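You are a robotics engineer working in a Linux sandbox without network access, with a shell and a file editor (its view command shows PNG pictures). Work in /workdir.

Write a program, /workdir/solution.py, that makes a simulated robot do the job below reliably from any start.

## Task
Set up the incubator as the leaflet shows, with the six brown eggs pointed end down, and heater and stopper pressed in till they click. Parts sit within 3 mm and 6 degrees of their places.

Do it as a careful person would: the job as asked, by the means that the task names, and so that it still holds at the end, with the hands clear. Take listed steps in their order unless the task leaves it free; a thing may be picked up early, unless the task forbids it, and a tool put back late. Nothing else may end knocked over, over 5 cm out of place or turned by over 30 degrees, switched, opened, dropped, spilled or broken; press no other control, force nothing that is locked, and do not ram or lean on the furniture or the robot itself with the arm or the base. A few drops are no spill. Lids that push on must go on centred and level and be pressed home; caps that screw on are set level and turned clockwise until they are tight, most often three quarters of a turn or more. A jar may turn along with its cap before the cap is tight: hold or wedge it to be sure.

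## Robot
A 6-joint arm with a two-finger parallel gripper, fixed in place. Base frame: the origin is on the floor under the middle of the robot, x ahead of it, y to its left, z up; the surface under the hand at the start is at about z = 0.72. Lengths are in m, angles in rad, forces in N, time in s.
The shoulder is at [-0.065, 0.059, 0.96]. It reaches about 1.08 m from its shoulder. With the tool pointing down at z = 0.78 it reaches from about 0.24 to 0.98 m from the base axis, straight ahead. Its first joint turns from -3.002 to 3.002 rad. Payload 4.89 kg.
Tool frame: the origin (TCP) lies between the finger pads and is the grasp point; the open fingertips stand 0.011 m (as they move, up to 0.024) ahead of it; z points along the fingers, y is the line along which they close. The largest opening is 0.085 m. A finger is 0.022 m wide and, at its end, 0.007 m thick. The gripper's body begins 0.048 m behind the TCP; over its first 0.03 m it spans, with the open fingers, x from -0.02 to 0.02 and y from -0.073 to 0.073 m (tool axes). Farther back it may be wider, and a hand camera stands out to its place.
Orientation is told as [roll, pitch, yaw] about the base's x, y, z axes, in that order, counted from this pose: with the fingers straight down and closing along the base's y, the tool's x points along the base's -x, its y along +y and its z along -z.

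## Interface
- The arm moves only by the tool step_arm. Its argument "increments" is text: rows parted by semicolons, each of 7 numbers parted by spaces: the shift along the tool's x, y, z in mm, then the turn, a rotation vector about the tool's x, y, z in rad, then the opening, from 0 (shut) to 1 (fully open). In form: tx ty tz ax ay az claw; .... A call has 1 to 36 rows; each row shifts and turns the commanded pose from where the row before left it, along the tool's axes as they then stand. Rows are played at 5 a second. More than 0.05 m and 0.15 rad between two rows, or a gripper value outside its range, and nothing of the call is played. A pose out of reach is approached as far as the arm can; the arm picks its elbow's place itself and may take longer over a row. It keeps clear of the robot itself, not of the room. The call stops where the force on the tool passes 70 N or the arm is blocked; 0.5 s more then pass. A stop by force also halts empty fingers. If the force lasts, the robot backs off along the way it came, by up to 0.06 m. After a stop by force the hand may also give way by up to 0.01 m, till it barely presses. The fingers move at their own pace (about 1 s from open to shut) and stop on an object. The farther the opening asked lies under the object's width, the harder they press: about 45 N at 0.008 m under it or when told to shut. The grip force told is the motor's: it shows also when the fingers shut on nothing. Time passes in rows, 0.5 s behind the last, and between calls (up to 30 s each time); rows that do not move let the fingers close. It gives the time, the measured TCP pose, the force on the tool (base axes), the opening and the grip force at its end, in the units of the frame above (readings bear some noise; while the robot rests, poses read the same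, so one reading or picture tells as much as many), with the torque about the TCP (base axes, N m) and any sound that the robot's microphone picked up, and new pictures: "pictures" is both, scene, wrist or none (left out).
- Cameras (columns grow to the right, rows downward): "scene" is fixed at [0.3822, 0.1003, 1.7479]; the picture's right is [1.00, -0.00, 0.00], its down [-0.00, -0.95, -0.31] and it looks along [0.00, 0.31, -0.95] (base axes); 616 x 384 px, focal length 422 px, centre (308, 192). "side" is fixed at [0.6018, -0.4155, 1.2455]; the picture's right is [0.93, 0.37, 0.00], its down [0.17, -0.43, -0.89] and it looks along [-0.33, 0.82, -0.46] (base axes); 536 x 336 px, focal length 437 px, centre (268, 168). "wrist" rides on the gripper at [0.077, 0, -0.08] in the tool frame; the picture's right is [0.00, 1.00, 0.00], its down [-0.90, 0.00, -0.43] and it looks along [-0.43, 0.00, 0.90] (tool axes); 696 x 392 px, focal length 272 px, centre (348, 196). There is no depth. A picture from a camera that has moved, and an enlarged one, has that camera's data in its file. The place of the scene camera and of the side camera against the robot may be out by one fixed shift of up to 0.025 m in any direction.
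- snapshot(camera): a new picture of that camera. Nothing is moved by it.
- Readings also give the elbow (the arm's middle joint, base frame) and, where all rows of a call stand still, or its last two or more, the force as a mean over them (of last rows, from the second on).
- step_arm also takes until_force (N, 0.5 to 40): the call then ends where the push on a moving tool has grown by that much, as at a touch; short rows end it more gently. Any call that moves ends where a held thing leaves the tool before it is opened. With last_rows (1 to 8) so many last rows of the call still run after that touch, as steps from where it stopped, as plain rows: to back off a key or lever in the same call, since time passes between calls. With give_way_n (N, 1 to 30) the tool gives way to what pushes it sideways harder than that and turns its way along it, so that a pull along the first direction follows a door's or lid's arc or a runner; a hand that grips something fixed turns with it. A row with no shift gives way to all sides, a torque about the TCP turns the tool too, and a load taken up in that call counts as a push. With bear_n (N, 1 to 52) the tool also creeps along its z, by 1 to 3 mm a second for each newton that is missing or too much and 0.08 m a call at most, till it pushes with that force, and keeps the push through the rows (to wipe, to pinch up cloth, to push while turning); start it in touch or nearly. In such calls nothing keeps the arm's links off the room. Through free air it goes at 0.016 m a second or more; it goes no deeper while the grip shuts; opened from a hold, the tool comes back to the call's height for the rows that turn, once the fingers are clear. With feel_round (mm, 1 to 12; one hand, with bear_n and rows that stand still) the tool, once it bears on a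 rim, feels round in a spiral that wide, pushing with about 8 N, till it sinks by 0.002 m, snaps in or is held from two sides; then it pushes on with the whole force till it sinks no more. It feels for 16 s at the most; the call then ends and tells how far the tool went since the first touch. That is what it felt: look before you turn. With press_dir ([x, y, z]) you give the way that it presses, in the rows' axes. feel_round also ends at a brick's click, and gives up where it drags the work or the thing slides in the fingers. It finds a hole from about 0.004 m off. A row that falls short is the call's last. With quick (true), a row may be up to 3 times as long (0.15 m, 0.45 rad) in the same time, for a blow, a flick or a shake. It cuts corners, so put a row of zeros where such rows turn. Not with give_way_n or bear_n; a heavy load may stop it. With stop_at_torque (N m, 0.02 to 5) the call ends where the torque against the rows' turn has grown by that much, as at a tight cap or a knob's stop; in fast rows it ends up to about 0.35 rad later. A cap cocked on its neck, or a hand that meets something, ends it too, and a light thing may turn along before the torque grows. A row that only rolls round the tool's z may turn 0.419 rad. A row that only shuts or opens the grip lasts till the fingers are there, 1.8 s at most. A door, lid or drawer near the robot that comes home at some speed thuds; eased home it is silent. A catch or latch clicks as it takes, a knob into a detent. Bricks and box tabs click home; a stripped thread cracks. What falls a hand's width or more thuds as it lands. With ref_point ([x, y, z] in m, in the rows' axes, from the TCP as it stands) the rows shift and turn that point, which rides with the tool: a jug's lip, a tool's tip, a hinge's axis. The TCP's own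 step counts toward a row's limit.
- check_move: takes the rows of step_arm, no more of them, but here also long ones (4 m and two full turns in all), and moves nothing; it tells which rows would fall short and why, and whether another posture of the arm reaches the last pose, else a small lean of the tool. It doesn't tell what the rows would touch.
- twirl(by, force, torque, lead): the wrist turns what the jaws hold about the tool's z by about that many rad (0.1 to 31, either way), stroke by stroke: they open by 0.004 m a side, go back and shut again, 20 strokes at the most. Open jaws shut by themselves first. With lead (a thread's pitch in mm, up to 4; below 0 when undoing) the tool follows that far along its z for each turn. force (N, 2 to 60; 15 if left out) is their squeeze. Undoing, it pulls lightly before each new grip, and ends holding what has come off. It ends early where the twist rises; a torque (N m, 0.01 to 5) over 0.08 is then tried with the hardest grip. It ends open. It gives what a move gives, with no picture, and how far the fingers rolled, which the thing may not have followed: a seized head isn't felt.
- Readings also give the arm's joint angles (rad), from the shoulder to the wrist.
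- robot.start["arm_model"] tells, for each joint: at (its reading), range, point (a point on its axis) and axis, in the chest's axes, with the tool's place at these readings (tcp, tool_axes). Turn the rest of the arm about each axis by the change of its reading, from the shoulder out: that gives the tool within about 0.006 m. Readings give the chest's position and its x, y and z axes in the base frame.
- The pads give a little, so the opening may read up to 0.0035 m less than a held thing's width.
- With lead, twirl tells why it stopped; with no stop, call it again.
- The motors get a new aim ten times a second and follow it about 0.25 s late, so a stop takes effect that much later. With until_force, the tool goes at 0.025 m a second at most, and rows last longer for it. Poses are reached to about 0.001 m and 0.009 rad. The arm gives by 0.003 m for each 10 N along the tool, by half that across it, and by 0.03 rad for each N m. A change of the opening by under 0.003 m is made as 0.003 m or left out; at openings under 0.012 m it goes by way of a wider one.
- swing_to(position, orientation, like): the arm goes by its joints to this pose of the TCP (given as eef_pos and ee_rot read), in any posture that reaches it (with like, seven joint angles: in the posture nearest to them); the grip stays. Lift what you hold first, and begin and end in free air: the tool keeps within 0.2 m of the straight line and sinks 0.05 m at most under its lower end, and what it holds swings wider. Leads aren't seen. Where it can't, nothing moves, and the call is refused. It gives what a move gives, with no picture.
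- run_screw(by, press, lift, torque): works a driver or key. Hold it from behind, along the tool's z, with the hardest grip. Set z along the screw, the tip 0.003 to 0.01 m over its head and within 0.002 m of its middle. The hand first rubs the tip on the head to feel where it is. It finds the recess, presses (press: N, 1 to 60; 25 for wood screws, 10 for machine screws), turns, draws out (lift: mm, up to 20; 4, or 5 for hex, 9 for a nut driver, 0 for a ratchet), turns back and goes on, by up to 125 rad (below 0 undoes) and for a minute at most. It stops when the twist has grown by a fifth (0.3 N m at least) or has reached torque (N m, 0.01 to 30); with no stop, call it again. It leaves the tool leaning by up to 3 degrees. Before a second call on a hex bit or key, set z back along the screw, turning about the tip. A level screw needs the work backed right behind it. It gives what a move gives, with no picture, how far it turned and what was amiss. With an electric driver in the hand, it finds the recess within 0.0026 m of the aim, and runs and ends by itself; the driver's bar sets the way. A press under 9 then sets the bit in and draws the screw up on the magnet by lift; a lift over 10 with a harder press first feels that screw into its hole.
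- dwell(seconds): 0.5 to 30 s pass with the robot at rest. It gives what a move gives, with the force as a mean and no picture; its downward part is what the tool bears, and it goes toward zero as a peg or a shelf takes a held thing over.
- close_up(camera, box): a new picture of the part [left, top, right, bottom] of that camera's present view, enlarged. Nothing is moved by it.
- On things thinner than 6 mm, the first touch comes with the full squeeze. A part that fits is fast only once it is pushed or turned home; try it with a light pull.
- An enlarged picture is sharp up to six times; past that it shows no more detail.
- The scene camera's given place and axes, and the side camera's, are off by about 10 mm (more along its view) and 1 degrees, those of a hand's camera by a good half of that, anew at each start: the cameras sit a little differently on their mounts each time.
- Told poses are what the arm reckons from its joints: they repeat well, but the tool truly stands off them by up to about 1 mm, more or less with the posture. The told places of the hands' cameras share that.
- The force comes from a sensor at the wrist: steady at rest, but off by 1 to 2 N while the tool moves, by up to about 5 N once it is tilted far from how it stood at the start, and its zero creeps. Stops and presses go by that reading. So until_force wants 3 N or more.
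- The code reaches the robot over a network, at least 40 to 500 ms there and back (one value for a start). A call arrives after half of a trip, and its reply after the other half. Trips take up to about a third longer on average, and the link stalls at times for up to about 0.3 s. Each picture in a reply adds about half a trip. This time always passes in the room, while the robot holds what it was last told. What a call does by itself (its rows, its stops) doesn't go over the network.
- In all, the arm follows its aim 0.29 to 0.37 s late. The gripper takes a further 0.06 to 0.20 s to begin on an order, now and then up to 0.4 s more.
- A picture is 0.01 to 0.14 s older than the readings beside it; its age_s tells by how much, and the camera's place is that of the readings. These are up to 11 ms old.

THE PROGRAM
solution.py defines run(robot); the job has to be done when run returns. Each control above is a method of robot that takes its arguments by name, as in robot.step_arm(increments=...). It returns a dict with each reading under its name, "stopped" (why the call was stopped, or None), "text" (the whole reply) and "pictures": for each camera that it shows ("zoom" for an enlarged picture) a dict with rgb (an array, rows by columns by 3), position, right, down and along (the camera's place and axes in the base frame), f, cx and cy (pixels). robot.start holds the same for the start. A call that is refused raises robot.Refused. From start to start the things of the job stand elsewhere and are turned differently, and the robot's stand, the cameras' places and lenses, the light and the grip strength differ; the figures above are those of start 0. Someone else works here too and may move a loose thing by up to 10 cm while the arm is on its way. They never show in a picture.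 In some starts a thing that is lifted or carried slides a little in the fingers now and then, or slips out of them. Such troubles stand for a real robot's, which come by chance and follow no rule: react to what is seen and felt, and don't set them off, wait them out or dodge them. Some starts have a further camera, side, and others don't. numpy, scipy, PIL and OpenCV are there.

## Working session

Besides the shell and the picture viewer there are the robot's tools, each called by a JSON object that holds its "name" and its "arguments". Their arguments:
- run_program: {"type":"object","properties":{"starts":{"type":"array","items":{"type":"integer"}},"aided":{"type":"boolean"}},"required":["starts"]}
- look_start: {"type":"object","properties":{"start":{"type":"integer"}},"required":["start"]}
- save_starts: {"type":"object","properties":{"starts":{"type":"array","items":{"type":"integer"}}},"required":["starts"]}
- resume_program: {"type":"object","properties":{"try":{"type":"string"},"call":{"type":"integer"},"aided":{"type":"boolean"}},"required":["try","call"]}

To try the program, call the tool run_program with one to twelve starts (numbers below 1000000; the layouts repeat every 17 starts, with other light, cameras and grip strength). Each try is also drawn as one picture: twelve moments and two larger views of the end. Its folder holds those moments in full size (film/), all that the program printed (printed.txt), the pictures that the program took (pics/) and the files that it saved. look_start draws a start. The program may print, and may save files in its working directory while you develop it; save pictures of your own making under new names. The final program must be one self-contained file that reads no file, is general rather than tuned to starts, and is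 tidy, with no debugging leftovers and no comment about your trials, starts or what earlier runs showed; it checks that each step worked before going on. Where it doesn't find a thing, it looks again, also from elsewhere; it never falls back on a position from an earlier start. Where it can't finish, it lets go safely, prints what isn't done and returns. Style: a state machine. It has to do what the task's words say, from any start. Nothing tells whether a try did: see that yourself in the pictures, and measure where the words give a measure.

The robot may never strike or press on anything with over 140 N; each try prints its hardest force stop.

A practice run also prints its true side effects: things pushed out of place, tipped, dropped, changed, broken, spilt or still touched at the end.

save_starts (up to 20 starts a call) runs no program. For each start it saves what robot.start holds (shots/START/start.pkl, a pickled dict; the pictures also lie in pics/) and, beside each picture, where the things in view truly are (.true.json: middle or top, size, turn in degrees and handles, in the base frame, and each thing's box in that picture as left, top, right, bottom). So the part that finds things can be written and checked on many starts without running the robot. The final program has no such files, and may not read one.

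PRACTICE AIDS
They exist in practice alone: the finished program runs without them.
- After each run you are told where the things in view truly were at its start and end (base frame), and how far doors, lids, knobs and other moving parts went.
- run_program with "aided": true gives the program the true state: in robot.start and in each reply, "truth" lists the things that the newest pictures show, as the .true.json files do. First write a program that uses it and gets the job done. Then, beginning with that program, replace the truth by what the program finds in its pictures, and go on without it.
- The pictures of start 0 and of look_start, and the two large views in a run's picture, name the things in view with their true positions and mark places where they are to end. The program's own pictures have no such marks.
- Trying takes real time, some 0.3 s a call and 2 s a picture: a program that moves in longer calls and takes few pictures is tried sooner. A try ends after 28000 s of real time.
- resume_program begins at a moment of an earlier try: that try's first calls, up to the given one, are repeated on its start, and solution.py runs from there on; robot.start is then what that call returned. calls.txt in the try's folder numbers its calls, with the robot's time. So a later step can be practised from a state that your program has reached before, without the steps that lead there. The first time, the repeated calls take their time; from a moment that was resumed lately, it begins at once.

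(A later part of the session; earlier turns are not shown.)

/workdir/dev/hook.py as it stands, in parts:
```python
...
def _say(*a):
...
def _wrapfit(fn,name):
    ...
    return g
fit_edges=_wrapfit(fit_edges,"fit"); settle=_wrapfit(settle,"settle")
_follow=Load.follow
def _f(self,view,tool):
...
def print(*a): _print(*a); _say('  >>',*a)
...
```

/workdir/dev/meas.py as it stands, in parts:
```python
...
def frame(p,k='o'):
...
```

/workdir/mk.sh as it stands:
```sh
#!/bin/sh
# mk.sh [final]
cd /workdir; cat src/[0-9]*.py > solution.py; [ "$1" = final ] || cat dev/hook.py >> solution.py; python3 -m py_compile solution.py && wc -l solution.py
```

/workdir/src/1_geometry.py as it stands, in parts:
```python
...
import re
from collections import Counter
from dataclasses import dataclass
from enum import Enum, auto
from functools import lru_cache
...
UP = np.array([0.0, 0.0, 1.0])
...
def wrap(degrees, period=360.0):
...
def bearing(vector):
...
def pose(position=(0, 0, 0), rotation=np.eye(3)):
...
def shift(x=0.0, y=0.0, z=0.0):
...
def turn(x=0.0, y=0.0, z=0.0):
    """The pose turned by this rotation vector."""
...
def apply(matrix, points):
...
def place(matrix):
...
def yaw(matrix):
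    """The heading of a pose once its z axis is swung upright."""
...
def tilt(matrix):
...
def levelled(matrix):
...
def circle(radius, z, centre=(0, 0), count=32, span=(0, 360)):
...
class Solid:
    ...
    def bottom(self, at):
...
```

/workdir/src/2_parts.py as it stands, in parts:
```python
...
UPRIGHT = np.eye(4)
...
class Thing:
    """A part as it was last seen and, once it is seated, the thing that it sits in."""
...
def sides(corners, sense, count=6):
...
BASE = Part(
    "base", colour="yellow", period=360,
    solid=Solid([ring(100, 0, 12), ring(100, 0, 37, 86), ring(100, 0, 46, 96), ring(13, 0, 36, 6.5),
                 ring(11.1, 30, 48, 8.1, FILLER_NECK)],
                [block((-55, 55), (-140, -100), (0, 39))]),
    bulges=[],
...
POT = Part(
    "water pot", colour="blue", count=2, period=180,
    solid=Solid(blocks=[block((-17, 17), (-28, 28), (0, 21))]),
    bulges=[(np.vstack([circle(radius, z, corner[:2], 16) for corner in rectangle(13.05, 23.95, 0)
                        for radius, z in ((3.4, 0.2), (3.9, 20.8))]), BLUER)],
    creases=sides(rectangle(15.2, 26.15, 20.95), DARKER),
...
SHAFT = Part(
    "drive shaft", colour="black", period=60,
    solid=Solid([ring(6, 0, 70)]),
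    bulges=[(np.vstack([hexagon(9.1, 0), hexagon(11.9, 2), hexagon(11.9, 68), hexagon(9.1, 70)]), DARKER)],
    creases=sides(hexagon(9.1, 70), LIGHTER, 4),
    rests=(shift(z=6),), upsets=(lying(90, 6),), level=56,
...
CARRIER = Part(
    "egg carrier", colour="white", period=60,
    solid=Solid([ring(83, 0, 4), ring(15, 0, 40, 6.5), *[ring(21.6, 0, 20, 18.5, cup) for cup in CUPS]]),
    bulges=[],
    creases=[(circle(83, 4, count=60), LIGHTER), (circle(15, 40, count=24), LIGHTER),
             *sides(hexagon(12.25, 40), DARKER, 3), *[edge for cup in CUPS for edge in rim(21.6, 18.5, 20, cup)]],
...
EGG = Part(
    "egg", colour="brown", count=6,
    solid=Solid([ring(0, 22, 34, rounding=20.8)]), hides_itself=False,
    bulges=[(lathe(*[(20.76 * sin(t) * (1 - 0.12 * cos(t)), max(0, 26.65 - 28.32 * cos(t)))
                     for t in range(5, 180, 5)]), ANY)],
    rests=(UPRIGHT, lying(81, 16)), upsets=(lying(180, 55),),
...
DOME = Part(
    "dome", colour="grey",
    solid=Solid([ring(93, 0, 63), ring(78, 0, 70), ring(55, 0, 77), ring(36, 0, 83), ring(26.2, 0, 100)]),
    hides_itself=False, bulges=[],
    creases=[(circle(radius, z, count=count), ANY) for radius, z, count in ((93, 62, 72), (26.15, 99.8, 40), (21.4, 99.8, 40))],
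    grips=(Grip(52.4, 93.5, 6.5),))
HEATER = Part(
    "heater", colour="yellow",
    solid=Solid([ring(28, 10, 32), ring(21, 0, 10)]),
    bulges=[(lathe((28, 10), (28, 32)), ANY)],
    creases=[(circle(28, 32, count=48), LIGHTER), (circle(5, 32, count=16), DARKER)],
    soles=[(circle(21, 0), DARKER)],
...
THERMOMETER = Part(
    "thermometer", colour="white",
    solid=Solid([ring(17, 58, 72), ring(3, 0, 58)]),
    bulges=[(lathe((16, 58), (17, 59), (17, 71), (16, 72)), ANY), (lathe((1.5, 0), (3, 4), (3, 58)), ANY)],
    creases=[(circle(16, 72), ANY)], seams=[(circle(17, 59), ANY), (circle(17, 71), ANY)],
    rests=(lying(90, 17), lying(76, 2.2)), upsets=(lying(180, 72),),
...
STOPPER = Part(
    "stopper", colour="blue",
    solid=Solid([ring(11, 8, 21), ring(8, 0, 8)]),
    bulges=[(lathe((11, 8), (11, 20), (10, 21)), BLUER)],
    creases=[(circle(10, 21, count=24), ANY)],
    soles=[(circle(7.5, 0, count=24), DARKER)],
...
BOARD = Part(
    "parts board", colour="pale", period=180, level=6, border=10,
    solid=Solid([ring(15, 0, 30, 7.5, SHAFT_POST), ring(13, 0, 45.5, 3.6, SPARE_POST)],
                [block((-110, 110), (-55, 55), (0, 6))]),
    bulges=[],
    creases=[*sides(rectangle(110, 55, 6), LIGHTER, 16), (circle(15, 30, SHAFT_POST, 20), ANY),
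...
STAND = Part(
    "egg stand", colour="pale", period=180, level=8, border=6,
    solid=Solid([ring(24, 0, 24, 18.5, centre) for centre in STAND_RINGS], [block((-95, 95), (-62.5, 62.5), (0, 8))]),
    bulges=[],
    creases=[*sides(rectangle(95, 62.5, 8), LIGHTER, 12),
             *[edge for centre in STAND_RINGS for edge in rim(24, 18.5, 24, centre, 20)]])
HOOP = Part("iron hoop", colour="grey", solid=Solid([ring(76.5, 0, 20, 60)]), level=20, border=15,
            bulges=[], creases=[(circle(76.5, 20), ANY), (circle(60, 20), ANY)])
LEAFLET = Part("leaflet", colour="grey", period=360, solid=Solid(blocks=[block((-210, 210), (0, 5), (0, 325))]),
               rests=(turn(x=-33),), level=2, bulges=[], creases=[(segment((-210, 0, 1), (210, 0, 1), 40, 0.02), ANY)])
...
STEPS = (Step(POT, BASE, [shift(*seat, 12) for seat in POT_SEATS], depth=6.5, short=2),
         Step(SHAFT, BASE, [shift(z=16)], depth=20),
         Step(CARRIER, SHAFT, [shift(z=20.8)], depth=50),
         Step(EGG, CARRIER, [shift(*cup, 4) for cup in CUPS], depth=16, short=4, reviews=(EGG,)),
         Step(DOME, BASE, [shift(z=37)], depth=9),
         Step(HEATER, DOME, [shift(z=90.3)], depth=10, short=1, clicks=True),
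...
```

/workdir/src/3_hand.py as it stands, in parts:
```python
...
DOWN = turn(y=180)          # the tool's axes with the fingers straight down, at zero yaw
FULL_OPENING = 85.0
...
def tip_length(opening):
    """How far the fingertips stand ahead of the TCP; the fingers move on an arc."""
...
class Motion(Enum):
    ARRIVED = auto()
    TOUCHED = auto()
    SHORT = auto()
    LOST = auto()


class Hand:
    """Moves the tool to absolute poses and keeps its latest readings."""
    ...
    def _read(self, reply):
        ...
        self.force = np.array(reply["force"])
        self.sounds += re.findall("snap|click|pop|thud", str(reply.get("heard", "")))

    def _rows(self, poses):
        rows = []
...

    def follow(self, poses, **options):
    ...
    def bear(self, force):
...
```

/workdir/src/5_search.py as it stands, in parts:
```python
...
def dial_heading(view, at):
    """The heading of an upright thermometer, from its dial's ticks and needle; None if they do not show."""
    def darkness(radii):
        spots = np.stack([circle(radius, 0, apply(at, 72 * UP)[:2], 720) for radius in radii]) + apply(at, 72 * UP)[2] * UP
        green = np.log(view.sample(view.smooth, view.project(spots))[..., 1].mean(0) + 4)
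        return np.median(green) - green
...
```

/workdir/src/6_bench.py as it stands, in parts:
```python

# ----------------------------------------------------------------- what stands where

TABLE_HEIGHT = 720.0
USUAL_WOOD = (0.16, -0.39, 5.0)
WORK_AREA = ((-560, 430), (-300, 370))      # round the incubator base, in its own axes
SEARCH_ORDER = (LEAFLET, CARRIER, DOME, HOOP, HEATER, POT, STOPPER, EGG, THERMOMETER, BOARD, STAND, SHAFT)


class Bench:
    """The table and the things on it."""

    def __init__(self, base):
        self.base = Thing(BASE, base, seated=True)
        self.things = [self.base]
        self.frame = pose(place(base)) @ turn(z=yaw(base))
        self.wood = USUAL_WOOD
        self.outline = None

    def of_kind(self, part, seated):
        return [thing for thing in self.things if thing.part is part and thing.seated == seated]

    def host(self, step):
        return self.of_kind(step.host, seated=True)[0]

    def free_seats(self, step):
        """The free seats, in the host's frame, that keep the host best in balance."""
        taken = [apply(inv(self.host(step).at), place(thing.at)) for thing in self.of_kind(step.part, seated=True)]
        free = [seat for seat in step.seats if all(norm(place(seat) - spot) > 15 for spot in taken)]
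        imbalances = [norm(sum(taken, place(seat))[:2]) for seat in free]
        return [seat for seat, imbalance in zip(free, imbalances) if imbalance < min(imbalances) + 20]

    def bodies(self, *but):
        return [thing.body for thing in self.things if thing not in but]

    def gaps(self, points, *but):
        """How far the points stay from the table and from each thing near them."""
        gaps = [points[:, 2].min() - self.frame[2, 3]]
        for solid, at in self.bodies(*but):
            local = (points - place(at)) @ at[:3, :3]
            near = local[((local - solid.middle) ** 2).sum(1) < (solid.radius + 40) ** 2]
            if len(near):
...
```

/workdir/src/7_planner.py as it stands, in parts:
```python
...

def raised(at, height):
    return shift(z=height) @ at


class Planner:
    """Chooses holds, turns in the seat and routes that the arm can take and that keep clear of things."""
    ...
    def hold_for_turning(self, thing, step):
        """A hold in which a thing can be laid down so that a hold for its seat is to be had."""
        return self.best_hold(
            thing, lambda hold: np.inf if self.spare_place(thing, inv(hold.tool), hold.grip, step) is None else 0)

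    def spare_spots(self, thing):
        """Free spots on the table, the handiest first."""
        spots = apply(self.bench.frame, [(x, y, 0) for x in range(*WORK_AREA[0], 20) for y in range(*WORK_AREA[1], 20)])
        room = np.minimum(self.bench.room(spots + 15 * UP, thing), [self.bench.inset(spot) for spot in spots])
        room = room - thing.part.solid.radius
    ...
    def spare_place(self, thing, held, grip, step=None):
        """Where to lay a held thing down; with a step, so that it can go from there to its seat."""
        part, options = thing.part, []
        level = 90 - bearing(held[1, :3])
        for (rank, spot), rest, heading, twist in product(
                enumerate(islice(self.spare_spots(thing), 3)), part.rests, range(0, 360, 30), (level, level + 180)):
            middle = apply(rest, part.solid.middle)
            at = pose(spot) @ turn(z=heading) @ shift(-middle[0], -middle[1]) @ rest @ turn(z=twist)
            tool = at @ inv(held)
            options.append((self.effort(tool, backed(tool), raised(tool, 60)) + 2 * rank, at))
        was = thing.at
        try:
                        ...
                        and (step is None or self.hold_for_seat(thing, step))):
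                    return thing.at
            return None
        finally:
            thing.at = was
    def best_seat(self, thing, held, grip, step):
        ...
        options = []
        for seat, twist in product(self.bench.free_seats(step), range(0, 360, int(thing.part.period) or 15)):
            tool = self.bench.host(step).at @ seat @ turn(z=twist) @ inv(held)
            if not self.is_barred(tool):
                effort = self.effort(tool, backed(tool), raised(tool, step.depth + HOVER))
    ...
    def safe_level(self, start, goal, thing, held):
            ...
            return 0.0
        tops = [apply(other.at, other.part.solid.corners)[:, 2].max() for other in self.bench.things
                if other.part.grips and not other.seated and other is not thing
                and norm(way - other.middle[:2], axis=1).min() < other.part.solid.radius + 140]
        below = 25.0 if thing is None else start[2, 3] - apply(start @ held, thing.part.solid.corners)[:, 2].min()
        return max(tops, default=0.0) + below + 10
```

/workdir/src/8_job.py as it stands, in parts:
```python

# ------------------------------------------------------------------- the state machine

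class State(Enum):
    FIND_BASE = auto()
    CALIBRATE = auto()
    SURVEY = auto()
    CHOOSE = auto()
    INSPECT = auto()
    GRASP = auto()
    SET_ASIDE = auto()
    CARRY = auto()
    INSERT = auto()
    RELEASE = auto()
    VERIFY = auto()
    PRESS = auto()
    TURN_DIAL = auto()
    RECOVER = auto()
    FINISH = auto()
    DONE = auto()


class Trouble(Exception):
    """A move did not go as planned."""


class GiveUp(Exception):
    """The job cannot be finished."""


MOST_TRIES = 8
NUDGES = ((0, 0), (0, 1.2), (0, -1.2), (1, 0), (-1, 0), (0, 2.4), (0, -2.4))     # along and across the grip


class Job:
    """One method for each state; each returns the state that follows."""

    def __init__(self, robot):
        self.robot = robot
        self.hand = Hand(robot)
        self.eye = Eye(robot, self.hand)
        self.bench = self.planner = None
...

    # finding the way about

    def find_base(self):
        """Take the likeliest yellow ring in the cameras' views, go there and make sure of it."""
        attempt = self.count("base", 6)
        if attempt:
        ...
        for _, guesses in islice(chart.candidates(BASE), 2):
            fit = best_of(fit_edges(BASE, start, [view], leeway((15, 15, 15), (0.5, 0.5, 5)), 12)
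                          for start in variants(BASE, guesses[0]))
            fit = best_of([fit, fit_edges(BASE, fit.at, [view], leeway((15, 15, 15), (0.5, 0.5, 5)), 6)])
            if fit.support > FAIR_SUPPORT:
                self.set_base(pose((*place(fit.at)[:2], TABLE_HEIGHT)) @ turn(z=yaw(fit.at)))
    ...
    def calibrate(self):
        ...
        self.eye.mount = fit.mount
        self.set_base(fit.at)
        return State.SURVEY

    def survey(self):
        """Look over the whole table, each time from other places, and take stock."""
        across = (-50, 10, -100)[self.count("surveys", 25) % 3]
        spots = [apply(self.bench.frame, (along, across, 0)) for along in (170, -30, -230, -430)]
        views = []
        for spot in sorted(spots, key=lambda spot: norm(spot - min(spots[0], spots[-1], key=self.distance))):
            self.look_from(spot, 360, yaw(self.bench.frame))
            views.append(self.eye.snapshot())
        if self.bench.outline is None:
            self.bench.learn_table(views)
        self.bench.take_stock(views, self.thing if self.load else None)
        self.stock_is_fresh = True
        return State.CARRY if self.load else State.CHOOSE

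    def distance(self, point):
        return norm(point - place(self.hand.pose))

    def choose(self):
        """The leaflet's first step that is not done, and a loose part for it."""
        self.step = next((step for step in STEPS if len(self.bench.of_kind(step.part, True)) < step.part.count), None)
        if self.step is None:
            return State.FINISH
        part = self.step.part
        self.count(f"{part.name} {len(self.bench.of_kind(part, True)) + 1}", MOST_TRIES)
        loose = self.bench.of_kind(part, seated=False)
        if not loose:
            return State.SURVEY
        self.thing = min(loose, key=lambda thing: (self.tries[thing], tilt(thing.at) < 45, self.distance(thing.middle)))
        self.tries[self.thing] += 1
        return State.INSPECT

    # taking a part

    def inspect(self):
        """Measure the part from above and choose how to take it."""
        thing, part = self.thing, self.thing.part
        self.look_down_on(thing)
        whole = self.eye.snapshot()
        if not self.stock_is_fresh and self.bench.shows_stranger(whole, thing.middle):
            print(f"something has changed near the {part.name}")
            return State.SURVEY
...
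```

```bash
cd /workdir && python3 - <<'EOF'
def sub(path, pairs):
    s=open(path).read()
    for a,b in pairs:
        assert s.count(a)==1,(path,a,s.count(a))
        s=s.replace(a,b)
    open(path,'w').write(s)

sub('src/5_search.py',[
('''    def darkness(radii):
        spots = np.stack([circle(radius, 0, apply(at, 72 * UP)[:2], 720) for radius in radii]) + apply(at, 72 * UP)[2] * UP
''','''    def darkness(radii):
        spots = np.stack([circle(radius, 0, count=720) for radius in radii]) + apply(at, 72 * UP)
''')])

open('src/6_bench.py','w').write('''

# ----------------------------------------------------------------- what stands where

TABLE_HEIGHT = 720.0
USUAL_WOOD = (0.16, -0.39, 5.0)
WORK_AREA = ((-560, 430), (-300, 370))      # round the incubator base, in its own axes
SEARCH_ORDER = (LEAFLET, CARRIER, DOME, HOOP, HEATER, POT, STOPPER, EGG, THERMOMETER, BOARD, STAND, SHAFT)
MOST_OFFSET, MOST_TILT, MOST_TWIST = 2.7, 4.0, 5.0      # of a part that counts as seated


class Bench:
    """The table and the things on it."""

    def __init__(self, base):
        self.base = Thing(BASE, base, seated=True)
        self.things = [self.base]
        self.frame = levelled(base)
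        self.wood = USUAL_WOOD
        self.outline = None
        self.upset = set()          # the parts of which one has fallen or gone missing

    # the state of the job

    def of_kind(self, part, seated):
        return [thing for thing in self.things if thing.part is part and thing.seated == seated]

    def steps_left(self):
        return [step for step in STEPS if len(self.of_kind(step.part, seated=True)) < step.part.count]

    def host(self, step):
        return self.of_kind(step.host, seated=True)[0]

    def seat_pose(self, step, seat):
        return levelled(self.host(step).at) @ seat

    def free_seats(self, step, but=None):
        """The seats, in the host's frame, that no thing takes up and that keep the host best in balance."""
        host = levelled(self.host(step).at)
        others = [apply(inv(host), thing.middle)[:2] for thing in self.things if thing.part is step.part and thing is not but]
        taken = [any(norm(place(seat)[:2] - spot) < 1.8 * step.part.solid.corners[:, 0].max() for spot in others)
                 for seat in step.seats] if step.part.count > 1 else [False]
        weight = sum((place(seat) for seat, full in zip(step.seats, taken) if full), np.zeros(3))
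        free = [(norm((weight + place(seat))[:2]), seat) for seat, full in zip(step.seats, taken) if not full]
        return [seat for imbalance, seat in free if imbalance < min(each for each, _ in free) + 20]

    def misfit(self, thing, step):
        """A thing's offset, tilt and twist against its nearest seat."""
        middle, period = thing.part.solid.middle, thing.part.period
        error = min((inv(self.seat_pose(step, seat)) @ thing.at for seat in step.seats), key=lambda each: norm(place(each)))
        return apply(error, middle) - middle, tilt(error), wrap(yaw(error), period) if period else 0.0

    def sits(self, thing, step):
        """Whether a thing is in its seat, or only wants a press to be."""
        if not self.of_kind(step.host, seated=True):
            return False
        offset, leaning, twist = self.misfit(thing, step)
        if step.clicks and not thing.clicked:
            return norm(offset[:2]) < MOST_OFFSET and offset[2] < step.depth - 2 and leaning < 2 * MOST_TILT
        slack = 3 if step.host is CARRIER and self.free_seats(step) else 1      # a carrier tips until it is full
        return norm(offset) < slack * MOST_OFFSET and leaning < slack * MOST_TILT and abs(twist) < MOST_TWIST

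    # room

    def bodies(self, *but):
        return [thing.body for thing in self.things if thing not in but]

    def gaps(self, points, *but):
        """How far the points stay from the table and from each thing near them."""
        gaps = [points[:, 2].min() - self.frame[2, 3]]
        for solid, at in self.bodies(*but):
            local = (points - place(at)) @ at[:3, :3]
            near = local[((local - solid.middle) ** 2).sum(1) < (solid.radius + 40) ** 2]
            if len(near):
                gaps.append(solid.distance(near).min())
        return np.array(gaps)

    def room(self, points, *but):
        """How far each point lies from the nearest thing."""
        return np.min([solid.distance(apply(inv(at), points)) for solid, at in self.bodies(*but)], axis=0)

    def inset(self, point):
        """How far a point lies inside the table's edge."""
        return cv2.pointPolygonTest(self.outline, tuple(map(float, apply(inv(self.frame), point)[:2])), True)

    def over_base(self, point):
        return BASE.solid.distance(apply(inv(self.base.at), [point]) * (1, 1, 0) + 5 * UP)[0] < 0

    # keeping track

    def carry_along(self, host, at):
        """Give a thing a new pose, along with all that sits in it."""
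        change, host.at = at @ inv(host.at), at
        for thing in self.things:
            if thing.host is host:
                self.carry_along(thing, change @ thing.at)

    def track(self, thing, views, *but):
        """Bring a seated thing's pose up to date; tell whether the views show that it has gone."""
        others = self.bodies(thing, *but)
        if thing.part is CARRIER:
            fit, least = refit(CARRIER, [thing.at, levelled(thing.at)], views, ROCKING, 6, others), 0.35
        else:
            fit, least = refit(thing.part, [thing.at], views, STANDING_STILL, 4, others), GOOD_SUPPORT
        if fit.seen > 0.2 and fit.support > least:
            self.carry_along(thing, fit.at)
        return fit.seen > 0.25 and fit.support < 0.35

    def learn_table(self, views):
        """Take the wood's colour and the table's outline from views all over it."""
        chart = Chart(views, self.frame, *WORK_AREA, self.wood)
        points = apply(self.frame, chart.grid[::4, ::4].reshape(-1, 3))
        seen = np.vstack([view.sample(shades(view), view.project(points)[None])[0][view.shows(view.project(points))]
                          for view in views])
        for tolerance in (0.2, 0.08):
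            self.wood = np.median(seen[norm((seen - self.wood)[:, :2], axis=1) < tolerance], axis=0)
        wooden = Chart(views, self.frame, *WORK_AREA, self.wood).layer("wood", 0) > 0.6
        _, labels, stats, _ = cv2.connectedComponentsWithStats(
            cv2.morphologyEx(np.uint8(wooden), cv2.MORPH_OPEN, np.ones((3, 3), np.uint8)))
        top = labels == 1 + stats[1:, cv2.CC_STAT_AREA].argmax()
        self.outline = cv2.convexHull(np.float32(chart.grid[top][:, :2]))

    def find_base_again(self, views, held=None):
        """Follow the base, with all that is in it, if somebody has moved it."""
        chart = Chart(views, self.frame, (-250, 250), (-250, 250), self.wood)
        for _, (guess,) in islice(chart.candidates(BASE), 1):
            if norm(apply(guess, BASE.solid.middle) - self.base.middle) > 6:
                start = pose(place(guess) + apply(guess[:3, :3] @ np.eye(3, 4), BASE.solid.middle)) @ np.eye(4)

    def rests(self, part):
        return part.rests + part.upsets * (part in self.upset)

    def take_stock(self, views, held=None):
        """Find afresh all that stands on the table, and in the base what has gone missing."""
        self.things = [thing for thing in self.things if thing.seated or thing is held or self.over_base(thing.middle)]
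        chart = Chart(views, self.frame, *WORK_AREA, self.wood)
        corners = (self.outline[:, 0] - chart.grid[0, 0, :2]) / Chart.PITCH
        on_table = grown(silhouette(chart.grid.shape[1::-1], [corners]), 25 / Chart.PITCH)
        for thing in self.things:
            if thing is not held:
                chart.claim(thing)
        for part in SEARCH_ORDER:
            wanted = part.count - sum(thing.part is part for thing in self.things)
            if not wanted:
                continue
            finds = self._finds(chart, part, wanted + 3, on_table, held)
            if part in self.upset:
                finds += self._finds_in_base(views, part, held)
            for _, thing in sorted(finds, key=lambda find: -find[0]):
                others = [other for other in self.things if other.part is part and other is not held]
                if wanted and all(norm(thing.middle - other.middle) > 0.9 * part.solid.radius for other in others):
                    self.things.append(thing)
                    wanted -= 1
                    if part.colour != "pale":
                        chart.claim(thing)

    def _finds(self, chart, part, count, allowed, held):
        finds = []
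        for score, guesses in islice(chart.candidates(part, self.rests(part), allowed), count):
            starts = [start for guess in guesses for start in variants(part, guess)]
            fit = settle(part, starts, chart.views, 8, self.bodies(held), guesses[:part is HEATER])
            support = fit.support * min(1.0, fit.seen / 0.3)
            if support > FAIR_SUPPORT or score > 0.6:
                finds.append((score + support, Thing(part, fit.at if support > FAIR_SUPPORT else guesses[0])))
        return finds

    def _finds_in_base(self, views, part, held):
        """Search the base level by level, from its floor to the top of what it holds."""
        finds = []
        top = max(thing.part.solid.top(thing.at) for thing in self.things if thing.seated) - self.frame[2, 3]
        for floor in np.arange(12, top, 14):
            chart = Chart(views, raised(self.base.at, floor), (-160, 160), (-200, 160), self.wood)
            for thing in self.things:
                if thing.part.colour == part.colour and thing is not held:
                    chart.claim(thing, margin=1)
            inside = BASE.solid.distance(chart.grid.reshape(-1, 3) + 5 * UP).reshape(chart.grid.shape[:2]) < 15
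            finds += self._finds(chart, part, 1, inside, held)
        return finds

    def chart_round(self, view, point, half, floor=0.0):
        return Chart([view], self.frame @ pose(apply(inv(self.frame), point) * (1, 1, 0) + floor * UP),
                     (-half, half), (-half, half), self.wood)

    def shows_stranger(self, view, point):
        """Whether something that is not accounted for stands near this point."""
        chart = self.chart_round(view, point, 75)
        for thing in self.things:
            if thing.part.colour != "pale":
                chart.claim(thing, margin=6)
        strange = np.max([chart.layer(colour, 15) for colour in ("yellow", "blue", "brown", "white")], axis=0) > 0.7
        strange = cv2.morphologyEx(np.uint8(strange), cv2.MORPH_OPEN, np.ones((7, 7), np.uint8))
        return sum(self.inset(spot) > 10 for spot in apply(chart.frame, chart.grid[strange > 0])) > 60

    def guesses(self, thing, view):
        """The ways in which a loose thing may rest, going by a view of it from above."""
        part, rests = thing.part, self.rests(thing.part)
        guesses = [rested(part, thing.at, rests)]
        if len(rests) > 1:
            floor = max(0.0, part.solid.bottom(thing.at) - self.frame[2, 3])
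            chart = self.chart_round(view, thing.middle, part.solid.radius + 30, floor)
            near = norm(chart.grid, axis=2) < 15
            guesses += [guess for _, found in islice(chart.candidates(part, rests, near), 1) for guess in found]
        return [start for guess in guesses for start in variants(part, guess)]

    def identify(self, thing, guesses, views):
        """Fit a thing to close-ups; it counts as upside down or sunk into the table only on good grounds."""
        part, others = thing.part, self.bodies(thing)
        groups = [[guess for guess in guesses if low <= tilt(guess) < high] for low, high in ((0, 45), (45, 135), (135, 181))]
        return max((settle(part, group, views, 9, others, group if part in self.upset else [thing.at])
                    for group in groups if group),
                   key=lambda fit: fit.support - 0.08 * (tilt(fit.at) > 135)
                   - 0.03 * max(0.0, self.frame[2, 3] - 3 - part.solid.bottom(fit.at)))

    def measure(self, thing, views):
        """Refine the pose of a thing that is known well."""
        guess = rested(thing.part, thing.at, self.rests(thing.part))
        return settle(thing.part, [guess], views, 5, self.bodies(thing), [thing.at])
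''')
s=open('src/6_bench.py').read()
i=s.index('    def find_base_again'); j=s.index('    def rests(self')
s=s[:i]+'''    def find_base_again(self, views):
        """Follow the base, with all that is in it, to where somebody has moved it."""
        chart = Chart(views, self.frame, (-260, 260), (-260, 260), self.wood)
        for _, (guess,) in islice(chart.candidates(BASE), 1):
            fit = refit(BASE, variants(BASE, guess), views, leeway((15, 15, 0.2), (0.02, 0.02, 5)), 12)
            if fit.support > fit_edges(BASE, self.base.at, views, STANDING_STILL, 2).support + 0.1:
                self.carry_along(self.base, fit.at)

'''+s[j:]
open('src/6_bench.py','w').write(s)

sub('src/7_planner.py',[
('''def raised(at, height):
    return shift(z=height) @ at


''',''),
('''        """A hold in which a thing can be laid down so that a hold for its seat is to be had."""
        return self.best_hold(
            thing, lambda hold: np.inf if self.spare_place(thing, inv(hold.tool), hold.grip, step) is None else 0)
''','''        """A hold in which a thing can be laid down: with a step, so that a hold for its seat is to be had then."""
        return self.best_hold(thing, lambda hold: self.spare_place(thing, inv(hold.tool), hold.grip, step)[0])
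'''),
('''        spots = apply(self.bench.frame, [(x, y, 0) for x in range(*WORK_AREA[0], 20) for y in range(*WORK_AREA[1], 20)])
''','''        spots = apply(self.bench.frame, [(x, y, 0) for x, y in product(range(-340, 341, 20), repeat=2)])
'''),
('''        """Where to lay a held thing down; with a step, so that it can go from there to its seat."""
        part, options = thing.part, []
        level = 90 - bearing(held[1, :3])
        for (rank, spot), rest, heading, twist in product(
                enumerate(islice(self.spare_spots(thing), 3)), part.rests, range(0, 360, 30), (level, level + 180)):
            middle = apply(rest, part.solid.middle)
            at = pose(spot) @ turn(z=heading) @ shift(-middle[0], -middle[1]) @ rest @ turn(z=twist)
            tool = at @ inv(held)
            options.append((self.effort(tool, backed(tool), raised(tool, 60)) + 2 * rank, at))
''','''        """The cost of the best place to lay a held thing down, the more upright the better, and that place.

        With a step, only places count from which the thing can be taken to its seat.
        """
        solid, options = thing.part.solid, []
        level = bearing(held[1, :3])
        for (rank, spot), rest, heading, twist in product(
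                enumerate(islice(self.spare_spots(thing), 3)), self.bench.rests(thing.part), range(0, 360, 30), (90, 270)):
            at = turn(z=heading) @ rest @ turn(z=twist - level)
            at = pose(spot - (*apply(at, solid.middle)[:2], solid.bottom(at))) @ at
            tool = at @ inv(held)
            if tilt(at) < 135:
                options.append((self.effort(tool, backed(tool), raised(tool, 60)) + 2 * rank + tilt(at) / 30, at))
'''),
('''                    return thing.at
            return None
''','''                    return effort, thing.at
            return np.inf, None
'''),
('''product(self.bench.free_seats(step), range(0, 360, int(thing.part.period) or 15)):
            tool = self.bench.host(step).at @ seat @ turn(z=twist) @ inv(held)
''','''product(self.bench.free_seats(step, thing), range(0, 360, int(thing.part.period) or 15)):
            tool = self.bench.seat_pose(step, seat) @ turn(z=twist) @ inv(held)
'''),
('''        tops = [apply(other.at, other.part.solid.corners)[:, 2].max() for other in self.bench.things
''','''        tops = [other.part.solid.top(other.at) for other in self.bench.things
'''),
('''start[2, 3] - apply(start @ held, thing.part.solid.corners)[:, 2].min()''','''start[2, 3] - thing.part.solid.bottom(start @ held)'''),
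])

s=open('src/8_job.py').read()
i=s.index('    # finding the way about'); j=s.index('    def survey(self)')
finding=s[i:j]
finding=finding.replace('''            fit = best_of(fit_edges(BASE, start, [view], leeway((15, 15, 15), (0.5, 0.5, 5)), 12)
                          for start in variants(BASE, guesses[0]))
            fit = best_of([fit, fit_edges(BASE, fit.at, [view], leeway((15, 15, 15), (0.5, 0.5, 5)), 6)])
''','''            fit = refit(BASE, variants(BASE, guesses[0]), [view], leeway((15, 15, 15), (0.5, 0.5, 5)), 12)
''').replace('''        self.set_base(fit.at)
        return State.SURVEY''','''        self.set_base(fit.at)
        self.calibrated = True
        return State.SURVEY''')
open('src/8_job.py','w').write('''

# ------------------------------------------------------------------- the state machine

class State(Enum):
    FIND_BASE = auto()
    CALIBRATE = auto()
    SURVEY = auto()
    CHOOSE = auto()
    INSPECT = auto()
    GRASP = auto()
    SET_ASIDE = auto()
    CARRY = auto()
    INSERT = auto()
    VERIFY = auto()
    PRESS = auto()
    TURN_DIAL = auto()
    REVIEW = auto()
    RECOVER = auto()
    ABANDON = auto()
    FINISH = auto()
    DONE = auto()


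class Trouble(Exception):
    """A move did not go as planned."""


class GiveUp(Exception):
    """The job cannot be finished."""


class Job:
    """One method for each state; each returns the state that follows."""

    def __init__(self, robot):
        self.robot = robot
        self.hand = Hand(robot)
        self.eye = Eye(robot, self.hand)
        self.bench = self.planner = None
        self.tries = Counter()
        self.step = self.thing = self.hold = self.load = self.seat = None
        self.views = []             # close-ups of the part in work, the first of them from above
        self.calibrated = self.stock_is_fresh = False

    def run(self):
        state = State.FIND_BASE
        while state is not State.DONE:
            try:
                state = getattr(self, state.name.lower())()
            except (Trouble, self.robot.Refused) as trouble:
                print(f"{state.name.lower()}: {trouble}")
                self.tries["troubles"] += 1
                state = State.RECOVER if self.tries["troubles"] < 40 else State.ABANDON
            except GiveUp as reason:
                print(f"giving up: {reason}")
                state = State.ABANDON

    def count(self, what, most):
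        """Count a try and return how many went before it."""
        self.tries[what] += 1
        if self.tries[what] > most:
            raise GiveUp(f"too many {what}")
        return self.tries[what] - 1

    # moving and looking

    def go(self, *stops, **options):
        motion = self.hand.move(*stops, **options)
        if motion is not Motion.ARRIVED:
            raise Trouble(motion.value)

    def travel(self, goal):
        """Go up, across and, feeling for anything in the way, down to a pose."""
        carried = (self.thing, self.load.held) if self.load else ()
        *way, _ = self.planner.route(self.hand.aim, goal, max(self.hand.asked, self.hand.opening), *carried)
        self.go(*way)
        if norm(place(goal) - place(way[-1])) > 1:
            self.go(goal, step=10, until_force=10)

    def look_from(self, point, distance, heading=None, slant=0.0, lean=0.0):
        heading = self.hand.arm.heading(point) if heading is None else heading
        if not self.load:
            self.hand.asked = FULL_OPENING
        self.travel(self.planner.within_reach(self.eye.looking_at(point, distance, heading, slant, lean), FULL_OPENING))

    def look_down_on(self, thing):
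        distance = 170 + thing.part.solid.radius
        self.look_from(thing.middle, distance, slant=np.degrees(thing.part.solid.radius / distance) - 7)

    def look_round(self, things, swivels):
        """For each of some things, close-ups from some sides."""
        middle = np.mean([thing.middle for thing in things], axis=0)
        distance = 190 + max(norm(thing.middle - middle) + thing.part.solid.radius for thing in things)
        views = []
        for swivel in swivels:
            self.look_from(middle, distance, self.hand.arm.heading(middle) + swivel, slant=45)
            views.append([self.close_up(thing.part, thing.at) for thing in things])
        return [list(each) for each in zip(*views)]

    def snapshot(self):
        view = self.eye.snapshot()
        if self.load:
            view.hand.append((self.thing.part.solid, self.hand.pose @ self.load.held))
        return view

    def close_up(self, part, at, margin=10.0):
        corners = apply(at, part.solid.corners)
        return self.eye.close_up(np.vstack([corners + offset for offset in margin * np.vstack([np.eye(3), -np.eye(3)])]))

    def distance(self, point):
        return norm(point - place(self.hand.pose))

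    def holding(self):
        return self.hand.squeeze > 2 and abs(self.hand.opening - self.hold.grip.width + 1) < 4

'''+finding.replace('self.count("base", 6)','self.count("searches for the base", 6)')+'''    def survey(self):
        """Look over the whole table, each time from other places, and take stock."""
        bench, held = self.bench, self.thing if self.load else None
        across = (-50, 10, -100)[self.count("surveys", 40) % 3]
        spots = [apply(bench.frame, (along, across, 0)) for along in (170, -30, -230, -430)]
        views = []
        for spot in spots if self.distance(spots[0]) < self.distance(spots[-1]) else spots[::-1]:
            self.look_from(spot, 360, yaw(bench.frame))
            views.append(self.snapshot())
        if bench.outline is None:
            bench.learn_table(views)
        else:
            bench.find_base_again(views)
        bench.take_stock(views, held)
        self.stock_is_fresh = True
        return State.CARRY if self.load else State.CHOOSE

    def choose(self):
        """The leaflet's first step that is not done, and a loose part for it."""
        bench = self.bench
        if not bench.steps_left():
            return State.FINISH
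        self.step = bench.steps_left()[0]
        part = self.step.part
        self.count(f"tries at {part.name} {len(bench.of_kind(part, seated=True)) + 1}", 12)
        loose = bench.of_kind(part, seated=False)
        if not loose:
            print(f"no {part.name} is to be seen")
            bench.upset.add(part)
            return State.SURVEY
        self.thing = min(loose, key=lambda thing: (self.tries[thing] // 2, not bench.over_base(thing.middle),
                                                   tilt(thing.at) < 45, bench.inset(thing.middle)))
        self.tries[self.thing] += 1
        return State.INSPECT

    def lose_sight(self):
        """Forget the part in work, which is not where it should be, and search for it."""
        print(f"the {self.thing.part.name} is not where it was")
        self.bench.things.remove(self.thing)
        if self.stock_is_fresh or self.bench.over_base(self.thing.middle):
            self.bench.upset.add(self.thing.part)
        return State.SURVEY

    # taking a part

    def inspect(self):
        """Measure the part, from the sides too unless it plainly stands upright, and choose how to take it."""
        bench, planner, thing, part = self.bench, self.planner, self.thing, self.thing.part
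        self.look_down_on(thing)
        whole = self.snapshot()
        if not self.stock_is_fresh and bench.shows_stranger(whole, thing.middle):
            print(f"something has changed near the {part.name}")
            return State.SURVEY
        self.views = [self.close_up(part, thing.at, margin=14)]
        guesses = bench.guesses(thing, whole)
        fit = bench.identify(thing, guesses, self.views)
        if fit.support < FAIR_SUPPORT:
            return self.lose_sight()
        thing.at = fit.at
        if fit.support < 0.8 or tilt(thing.at) > 3 or part in bench.upset or bench.over_base(thing.middle):
            self.views += self.look_round([thing], (-50, 50))[0]
            fit = bench.identify(thing, [rested(part, thing.at, bench.rests(part)), *guesses], self.views)
            if fit.support < FAIR_SUPPORT:
                return self.lose_sight()
            thing.at = fit.at
        if bench.sits(thing, self.step):
            return self.finish_seating()
        self.hold = (planner.hold_for_seat(thing, self.step) or planner.hold_for_turning(thing, self.step)
                     or planner.hold_for_turning(thing, None))
        if self.hold is None:
            print(f"found no way to take the {part.name}")
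            planner.barred = []
            return State.SURVEY
        return State.GRASP

    def grasp(self):
        """Go near, look once more, go in, close the fingers and lift."""
        thing, hold, hand, part = self.thing, self.hold, self.hand, self.thing.part
        tool = thing.at @ hold.tool
        if not hand.can_reach(backed(tool), tool, raised(tool, 50)):
            self.count("poses out of reach", 60)
            self.planner.barred.append(tool)
            return State.INSPECT
        hand.asked = hold.opening
        self.travel(backed(tool))
        near_view = self.close_up(part, thing.at)
        fit = self.bench.measure(thing, [*self.views, near_view])
        check = fit_edges(part, fit.at, [near_view], RESTING, 2, self.bench.bodies(thing))
        if check.seen > 0.2 and check.support < FAIR_SUPPORT:
            return self.lose_sight()
        thing.at = fit.at
        self.reach_for(thing.at @ hold.tool)
        hand.grip(hold.grip.width - hold.grip.squeeze)
        self.stock_is_fresh = thing.clicked = False
        if not self.holding():
            raise Trouble(f"the fingers did not close on the {part.name}")
        self.load, hand.sounds = Load(part, hold, inv(hand.pose) @ thing.at), []
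        self.go(raised(hand.aim, 30), step=5)
        return State.CARRY

    def reach_for(self, tool):
        """Bring the open fingers round the part in work, by touch."""
        hand = self.hand
        if hand.move(tool, step=3.5, until_force=5) is not Motion.ARRIVED:
            if self.distance(place(tool)) > 3:
                self.planner.barred.append(tool)
                raise Trouble(f"the fingers met something at the {self.thing.part.name}")
            tool = raised(hand.pose, 1)
        hand.centre(tool)

    def check_load(self):
        """Make sure that the part is still in the fingers; tell whether it has slid in them."""
        if not self.holding():
            raise Trouble(Motion.LOST.value)
        view = self.close_up(self.thing.part, self.hand.pose @ self.load.held, margin=8)
        slide = self.load.follow(view, self.hand.pose)
        if slide > 4:
            print(f"the {self.thing.part.name} has slid {slide:.0f} mm in the fingers")
        return slide > 4

    def lower(self, tool, heights, force):
        """Lower the tool through some heights above a pose, till it touches; tell the height reached."""
        lag = pose(place(self.hand.aim) - place(self.hand.pose))
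        motion = self.hand.follow([raised(lag @ tool, height) for height in heights], until_force=force)
        if motion in (Motion.LOST, Motion.SHORT):
            raise Trouble(motion.value)
        return self.hand.pose[2, 3] - tool[2, 3]

    def let_go(self):
        hand = self.hand
        self.thing.at, self.load = hand.pose @ self.load.held, None
        hand.grip(self.hold.grip.width + 8)
        self.go(backed(hand.aim), step=8)

    def set_aside(self):
        """Lay the part down on the table, to take it up anew."""
        thing, grip = self.thing, self.hold.grip
        self.check_load()
        _, at = self.planner.spare_place(thing, self.load.held, grip, self.step)
        if at is None:
            _, at = self.planner.spare_place(thing, self.load.held, grip)
        if at is None:
            raise GiveUp(f"no room to lay the {thing.part.name} down")
        tool = at @ inv(self.load.held)
        if not self.hand.can_reach(raised(tool, 50), tool):
            self.count("poses out of reach", 60)
            self.planner.barred.append(tool)
            return State.SET_ASIDE
        self.travel(raised(tool, 15))
        self.lower(tool, np.arange(13, -10, -1.0), 4)
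        self.let_go()
        return State.CHOOSE

    # setting it in

    @property
    def goal(self):
        return self.bench.seat_pose(self.step, self.seat)

    def carry(self):
        """Choose a seat and take the part over it."""
        step, held = self.step, self.load.held
        _, self.seat = self.planner.best_seat(self.thing, held, self.hold.grip, step)
        if self.seat is None:
            return State.SET_ASIDE
        tool = self.goal @ inv(held)
        if not self.hand.can_reach(raised(tool, step.depth + HOVER), tool):
            self.count("poses out of reach", 60)
            self.planner.barred.append(tool)
            return State.CARRY
        self.travel(raised(tool, step.depth + HOVER))
        return State.INSERT

    def track_host(self):
        """Look where the base and the part's host stand as seen from here."""
        views, held = [self.snapshot()], self.thing if self.load else None
        if self.bench.track(self.bench.base, views, held):
            raise Trouble("the base is not where it was")
        if self.step.host not in (BASE, SHAFT):
            self.bench.track(self.bench.host(self.step), views, held)

    def insert(self):
        """Line the part up with its seat by sight, lower it in by touch and let go."""
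        step, hand, load = self.step, self.hand, self.load
        if self.check_load():
            self.count("slides", 60)
            return State.CARRY
        if load.insertions == 3:
            print(f"the {step.part.name} does not go in")
            return State.SET_ASIDE
        load.insertions += 1
        self.track_host()
        tool = self.goal @ inv(load.held)
        stop = min(self.planner.lowest_release(self.thing, self.goal, load.held, self.hold.grip.width + 8), step.depth - 3)
        if hand.move(raised(tool, step.depth + 4), step=5, until_force=6) is Motion.ARRIVED:
            hand.centre(raised(tool, step.depth + 4), place(load.held))
            height = self.lower(tool, descent(step.depth, stop or -1.0), 6)
            entered = height < stop + 2.5
            if not entered and step.part is not EGG:
                hand.feel_round(3, 5)
                entered = hand.pose[2, 3] - tool[2, 3] < max(stop + 2.5, min(step.depth - 2.5, 8))
            if entered and self.holding():
                self.let_go()
                return State.VERIFY
        elif self.holding() and hand.pose[2, 3] - tool[2, 3] > step.depth + 10:
            self.bench.upset.add(step.part)
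            raise Trouble(f"something is in the way of the {step.part.name}")
        if not self.holding():
            raise Trouble(Motion.LOST.value)
        self.go(raised(hand.aim, tool[2, 3] + step.depth + 8 - hand.aim[2, 3]), raised(tool, step.depth + HOVER), step=6)
        return State.INSERT

    def verify(self):
        """See from two places that the part sits in its seat."""
        thing, part = self.thing, self.thing.part
        near_view = self.close_up(part, thing.at)
        self.look_down_on(thing)
        self.track_host()
        self.views = [self.close_up(part, thing.at), near_view]
        nominal = min((self.bench.seat_pose(self.step, seat) for seat in self.step.seats),
                      key=lambda seat: norm(place(seat) - place(thing.at)))
        fit = settle(part, [pose(place(nominal)) @ turn(z=yaw(thing.at))], self.views, 5, self.bench.bodies(thing), [thing.at])
        if fit.support > GOOD_SUPPORT:
            thing.at = fit.at
            if self.bench.sits(thing, self.step):
                return self.finish_seating()
        print(f"the {part.name} does not seem to sit well")
        return State.CHOOSE

    def finish_seating(self):
        """What is left to do for a part that is seen in its seat."""
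        bench, thing, step = self.bench, self.thing, self.step
        thing.clicked = thing.clicked or self.hand.heard_click()
        if step.clicks and not thing.clicked:
            return State.PRESS
        if thing.part is THERMOMETER and abs(self.dial_error()) > 2.5:
            return State.TURN_DIAL
        thing.seated, thing.host, self.planner.barred, self.hand.sounds = True, bench.host(step), [], []
        return State.REVIEW if step.reviews and step not in bench.steps_left() else State.CHOOSE

    def press(self):
        """Press the part down with the shut fingertips, harder and harder, till it clicks."""
        hand, thing = self.hand, self.thing
        earlier = self.count(f"presses on the {thing.part.name}", 6)
        tool = self.planner.from_above(apply(thing.at, thing.part.solid.top(UPRIGHT) * UP), 0, thing)
        hand.grip(0)
        self.travel(raised(tool, 10))
        hand.centre(raised(tool, 5))
        self.lower(tool, np.arange(4, -5, -1.0), 4)
        for force in (12, 20, 28, 36, 44, 52):
            hand.bear(force)
            if hand.heard_click():
                break
        else:
            # It takes the hardest press and sits flush: its click has gone unheard.
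            thing.clicked = earlier > 0 and self.bench.misfit(thing, self.step)[0][2] < 0.7
        self.go(raised(tool, 5), step=3)
        self.go(backed(tool))
        return State.VERIFY

    def dial_error(self):
        """The turn that brings the thermometer's dial to stand as in the leaflet."""
        heading = dial_heading(self.views[0], self.thing.at)
        if heading is None:
            raise Trouble("the dial cannot be read")
        return wrap(yaw(self.bench.base.at) - heading)

    def turn_dial(self):
        """Turn the thermometer in its hole."""
        hand, thing, angle = self.hand, self.thing, self.dial_error()
        self.count("turns of the dial", 10)
        width, point = thing.part.grips[0].width, apply(thing.at, 61 * UP)
        first = pose(point + tip_length(width) * UP) @ turn(z=hand.arm.heading(point) - angle / 2) @ DOWN
        hand.asked = width + 12
        self.travel(backed(first, 25))
        self.reach_for(first)
        hand.grip(width - 3)
        self.go(hand.aim @ turn(z=-angle))
        hand.grip(width + 12)
        self.go(backed(hand.aim), step=8)
        return State.VERIFY

    def review(self):
        """Look from three sides at the work of the last steps; what sits badly is to be done again."""
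        bench = self.bench
        self.count("reviews", 10)
        things = [thing for part in self.step.reviews for thing in bench.of_kind(part, seated=True)]
        views = self.look_round(things, (-60, 0, 60))
        if self.step.host is CARRIER:
            bench.track(bench.host(self.step), [view for each in views for view in each[::2]])
        faulty = []
        for thing, each in zip(things, views):
            middle = pose(thing.middle)
            flipped = [middle @ turn(y=180) @ inv(middle) @ thing.at] * (thing.part is EGG)
            fit = bench.identify(thing, [rested(thing.part, thing.at, (UPRIGHT,)), *flipped], each)
            if fit.support > FAIR_SUPPORT:
                thing.at = fit.at
            if fit.support < FAIR_SUPPORT or not bench.sits(thing, STEP_OF[thing.part]):
                faulty.append(thing)
        for thing in faulty:
            print(f"the {thing.part.name} does not seem to sit well")
            thing.seated = False
        return State.CHOOSE

    # getting clear

    def recover(self):
        """Get clear, with the part if it is still held, and look round."""
        hand = self.hand
        if self.load and self.holding():
            hand.move(raised(hand.aim, 60), step=8)
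        else:
            if self.load:
                self.bench.things.remove(self.thing)
                self.bench.upset.add(self.thing.part)
            self.load = None
            hand.grip(max(hand.opening + 8, self.hold.opening if self.hold else 0))
            hand.move(backed(hand.aim), step=8)
        return State.SURVEY if self.calibrated else State.FIND_BASE

    def abandon(self):
        """Put down what is held, raise the hand and say what is not done."""
        hand = self.hand
        with suppress(Trouble, GiveUp, self.robot.Refused):
            if self.load:
                self.set_aside()
        with suppress(Trouble, self.robot.Refused):
            if self.load:
                hand.move(raised(hand.aim, -300), step=10, until_force=4)
                self.let_go()
            hand.move(raised(hand.aim, 100), step=15)
        print("not done:", ", ".join(step.part.name for step in (self.bench.steps_left() if self.bench else STEPS)))
        return State.DONE

    def finish(self):
        self.look_from(self.bench.base.middle, 380, slant=20)
        print("the incubator is set up")
        return State.DONE


def run(robot):
    Job(robot).run()
''')

sub('src/1_geometry.py',[('from collections import Counter\n','from collections import Counter\nfrom contextlib import suppress\n')])
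s=open('src/2_parts.py').read(); open('src/2_parts.py','w').write(s+'STEP_OF = {step.part: step for step in STEPS}\n')
sub('src/3_hand.py',[
('''    ARRIVED = auto()
    TOUCHED = auto()
    SHORT = auto()
    LOST = auto()
''','''    ARRIVED = "the move is done"
    TOUCHED = "the hand met something"
    SHORT = "a pose was out of reach"
    LOST = "the part has slipped out of the fingers"
'''),
('''    def _rows(self''','''    def heard_click(self):
        """Whether a part was heard to snap in, and not to pop out again."""
        return self.sounds[-1:] in (["snap"], ["click"])

    def _rows(self'''),
('"snap|click|pop|thud"','"snap|click|pop"'),
])
sub('src/7_planner.py',[
('''class Planner:''','''def descent(depth, end):
    """Heights to lower a part through: in small steps at its seat's rim and at the end."""
    coarse = np.arange(depth - 4, end + 3, -3.0)
    heights = [*np.arange(depth + 3, max(end, depth - 4), -1.0), *coarse]
    return [*heights, *np.arange(heights[-1] - 1, end - 0.1, -1.0)]


class Planner:'''),
('''            if tilt(at) < 135:
''','''            if tilt(at) < 135 and not self.is_barred(tool):
'''),
])
sub('dev/hook.py',[
('''_follow=Load.follow''','''_sits=Bench.sits
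def _s(self,thing,step):
    r=_sits(self,thing,step)
    if self.of_kind(step.host,True) and self.over_base(thing.middle):
        o,t,w=self.misfit(thing,step); _say('   sits',thing.part.name,r,o,f'tilt {t:.1f} twist {w:.1f}')
    return r
Bench.sits=_s
_de=Job.dial_error
def _d(self):
    r=_de(self); _say('   dial',r); return r
Job.dial_error=_d
_follow=Load.follow'''),
('''fit_edges=_wrapfit(fit_edges,"fit"); settle=_wrapfit(settle,"settle")''','''fit_edges=_wrapfit(fit_edges,"fit"); settle=_wrapfit(settle,"settle"); refit=_wrapfit(refit,"fit")'''),
])
EOF
./mk.sh && python3 -m pyflakes solution.py 2>/dev/null | head; awk 'length>125' src/*.py | wc -l
```

```text
2050 solution.py
5
```

```bash
cd /workdir && python3 - <<'EOF'
s=open('src/8_job.py').read()
a='''        views = self.look_round(things, (-60, 0, 60))
        if self.step.host is CARRIER:
            bench.track(bench.host(self.step), [view for each in views for view in each[::2]])
'''
b='''        host_views, *views = self.look_round([bench.host(self.step), *things], (-60, 0, 60))
        bench.track(bench.host(self.step), host_views)
'''
assert a in s
open('src/8_job.py','w').write(s.replace(a,b))
EOF
./mk.sh; nproc
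```

```text
2049 solution.py
2
```

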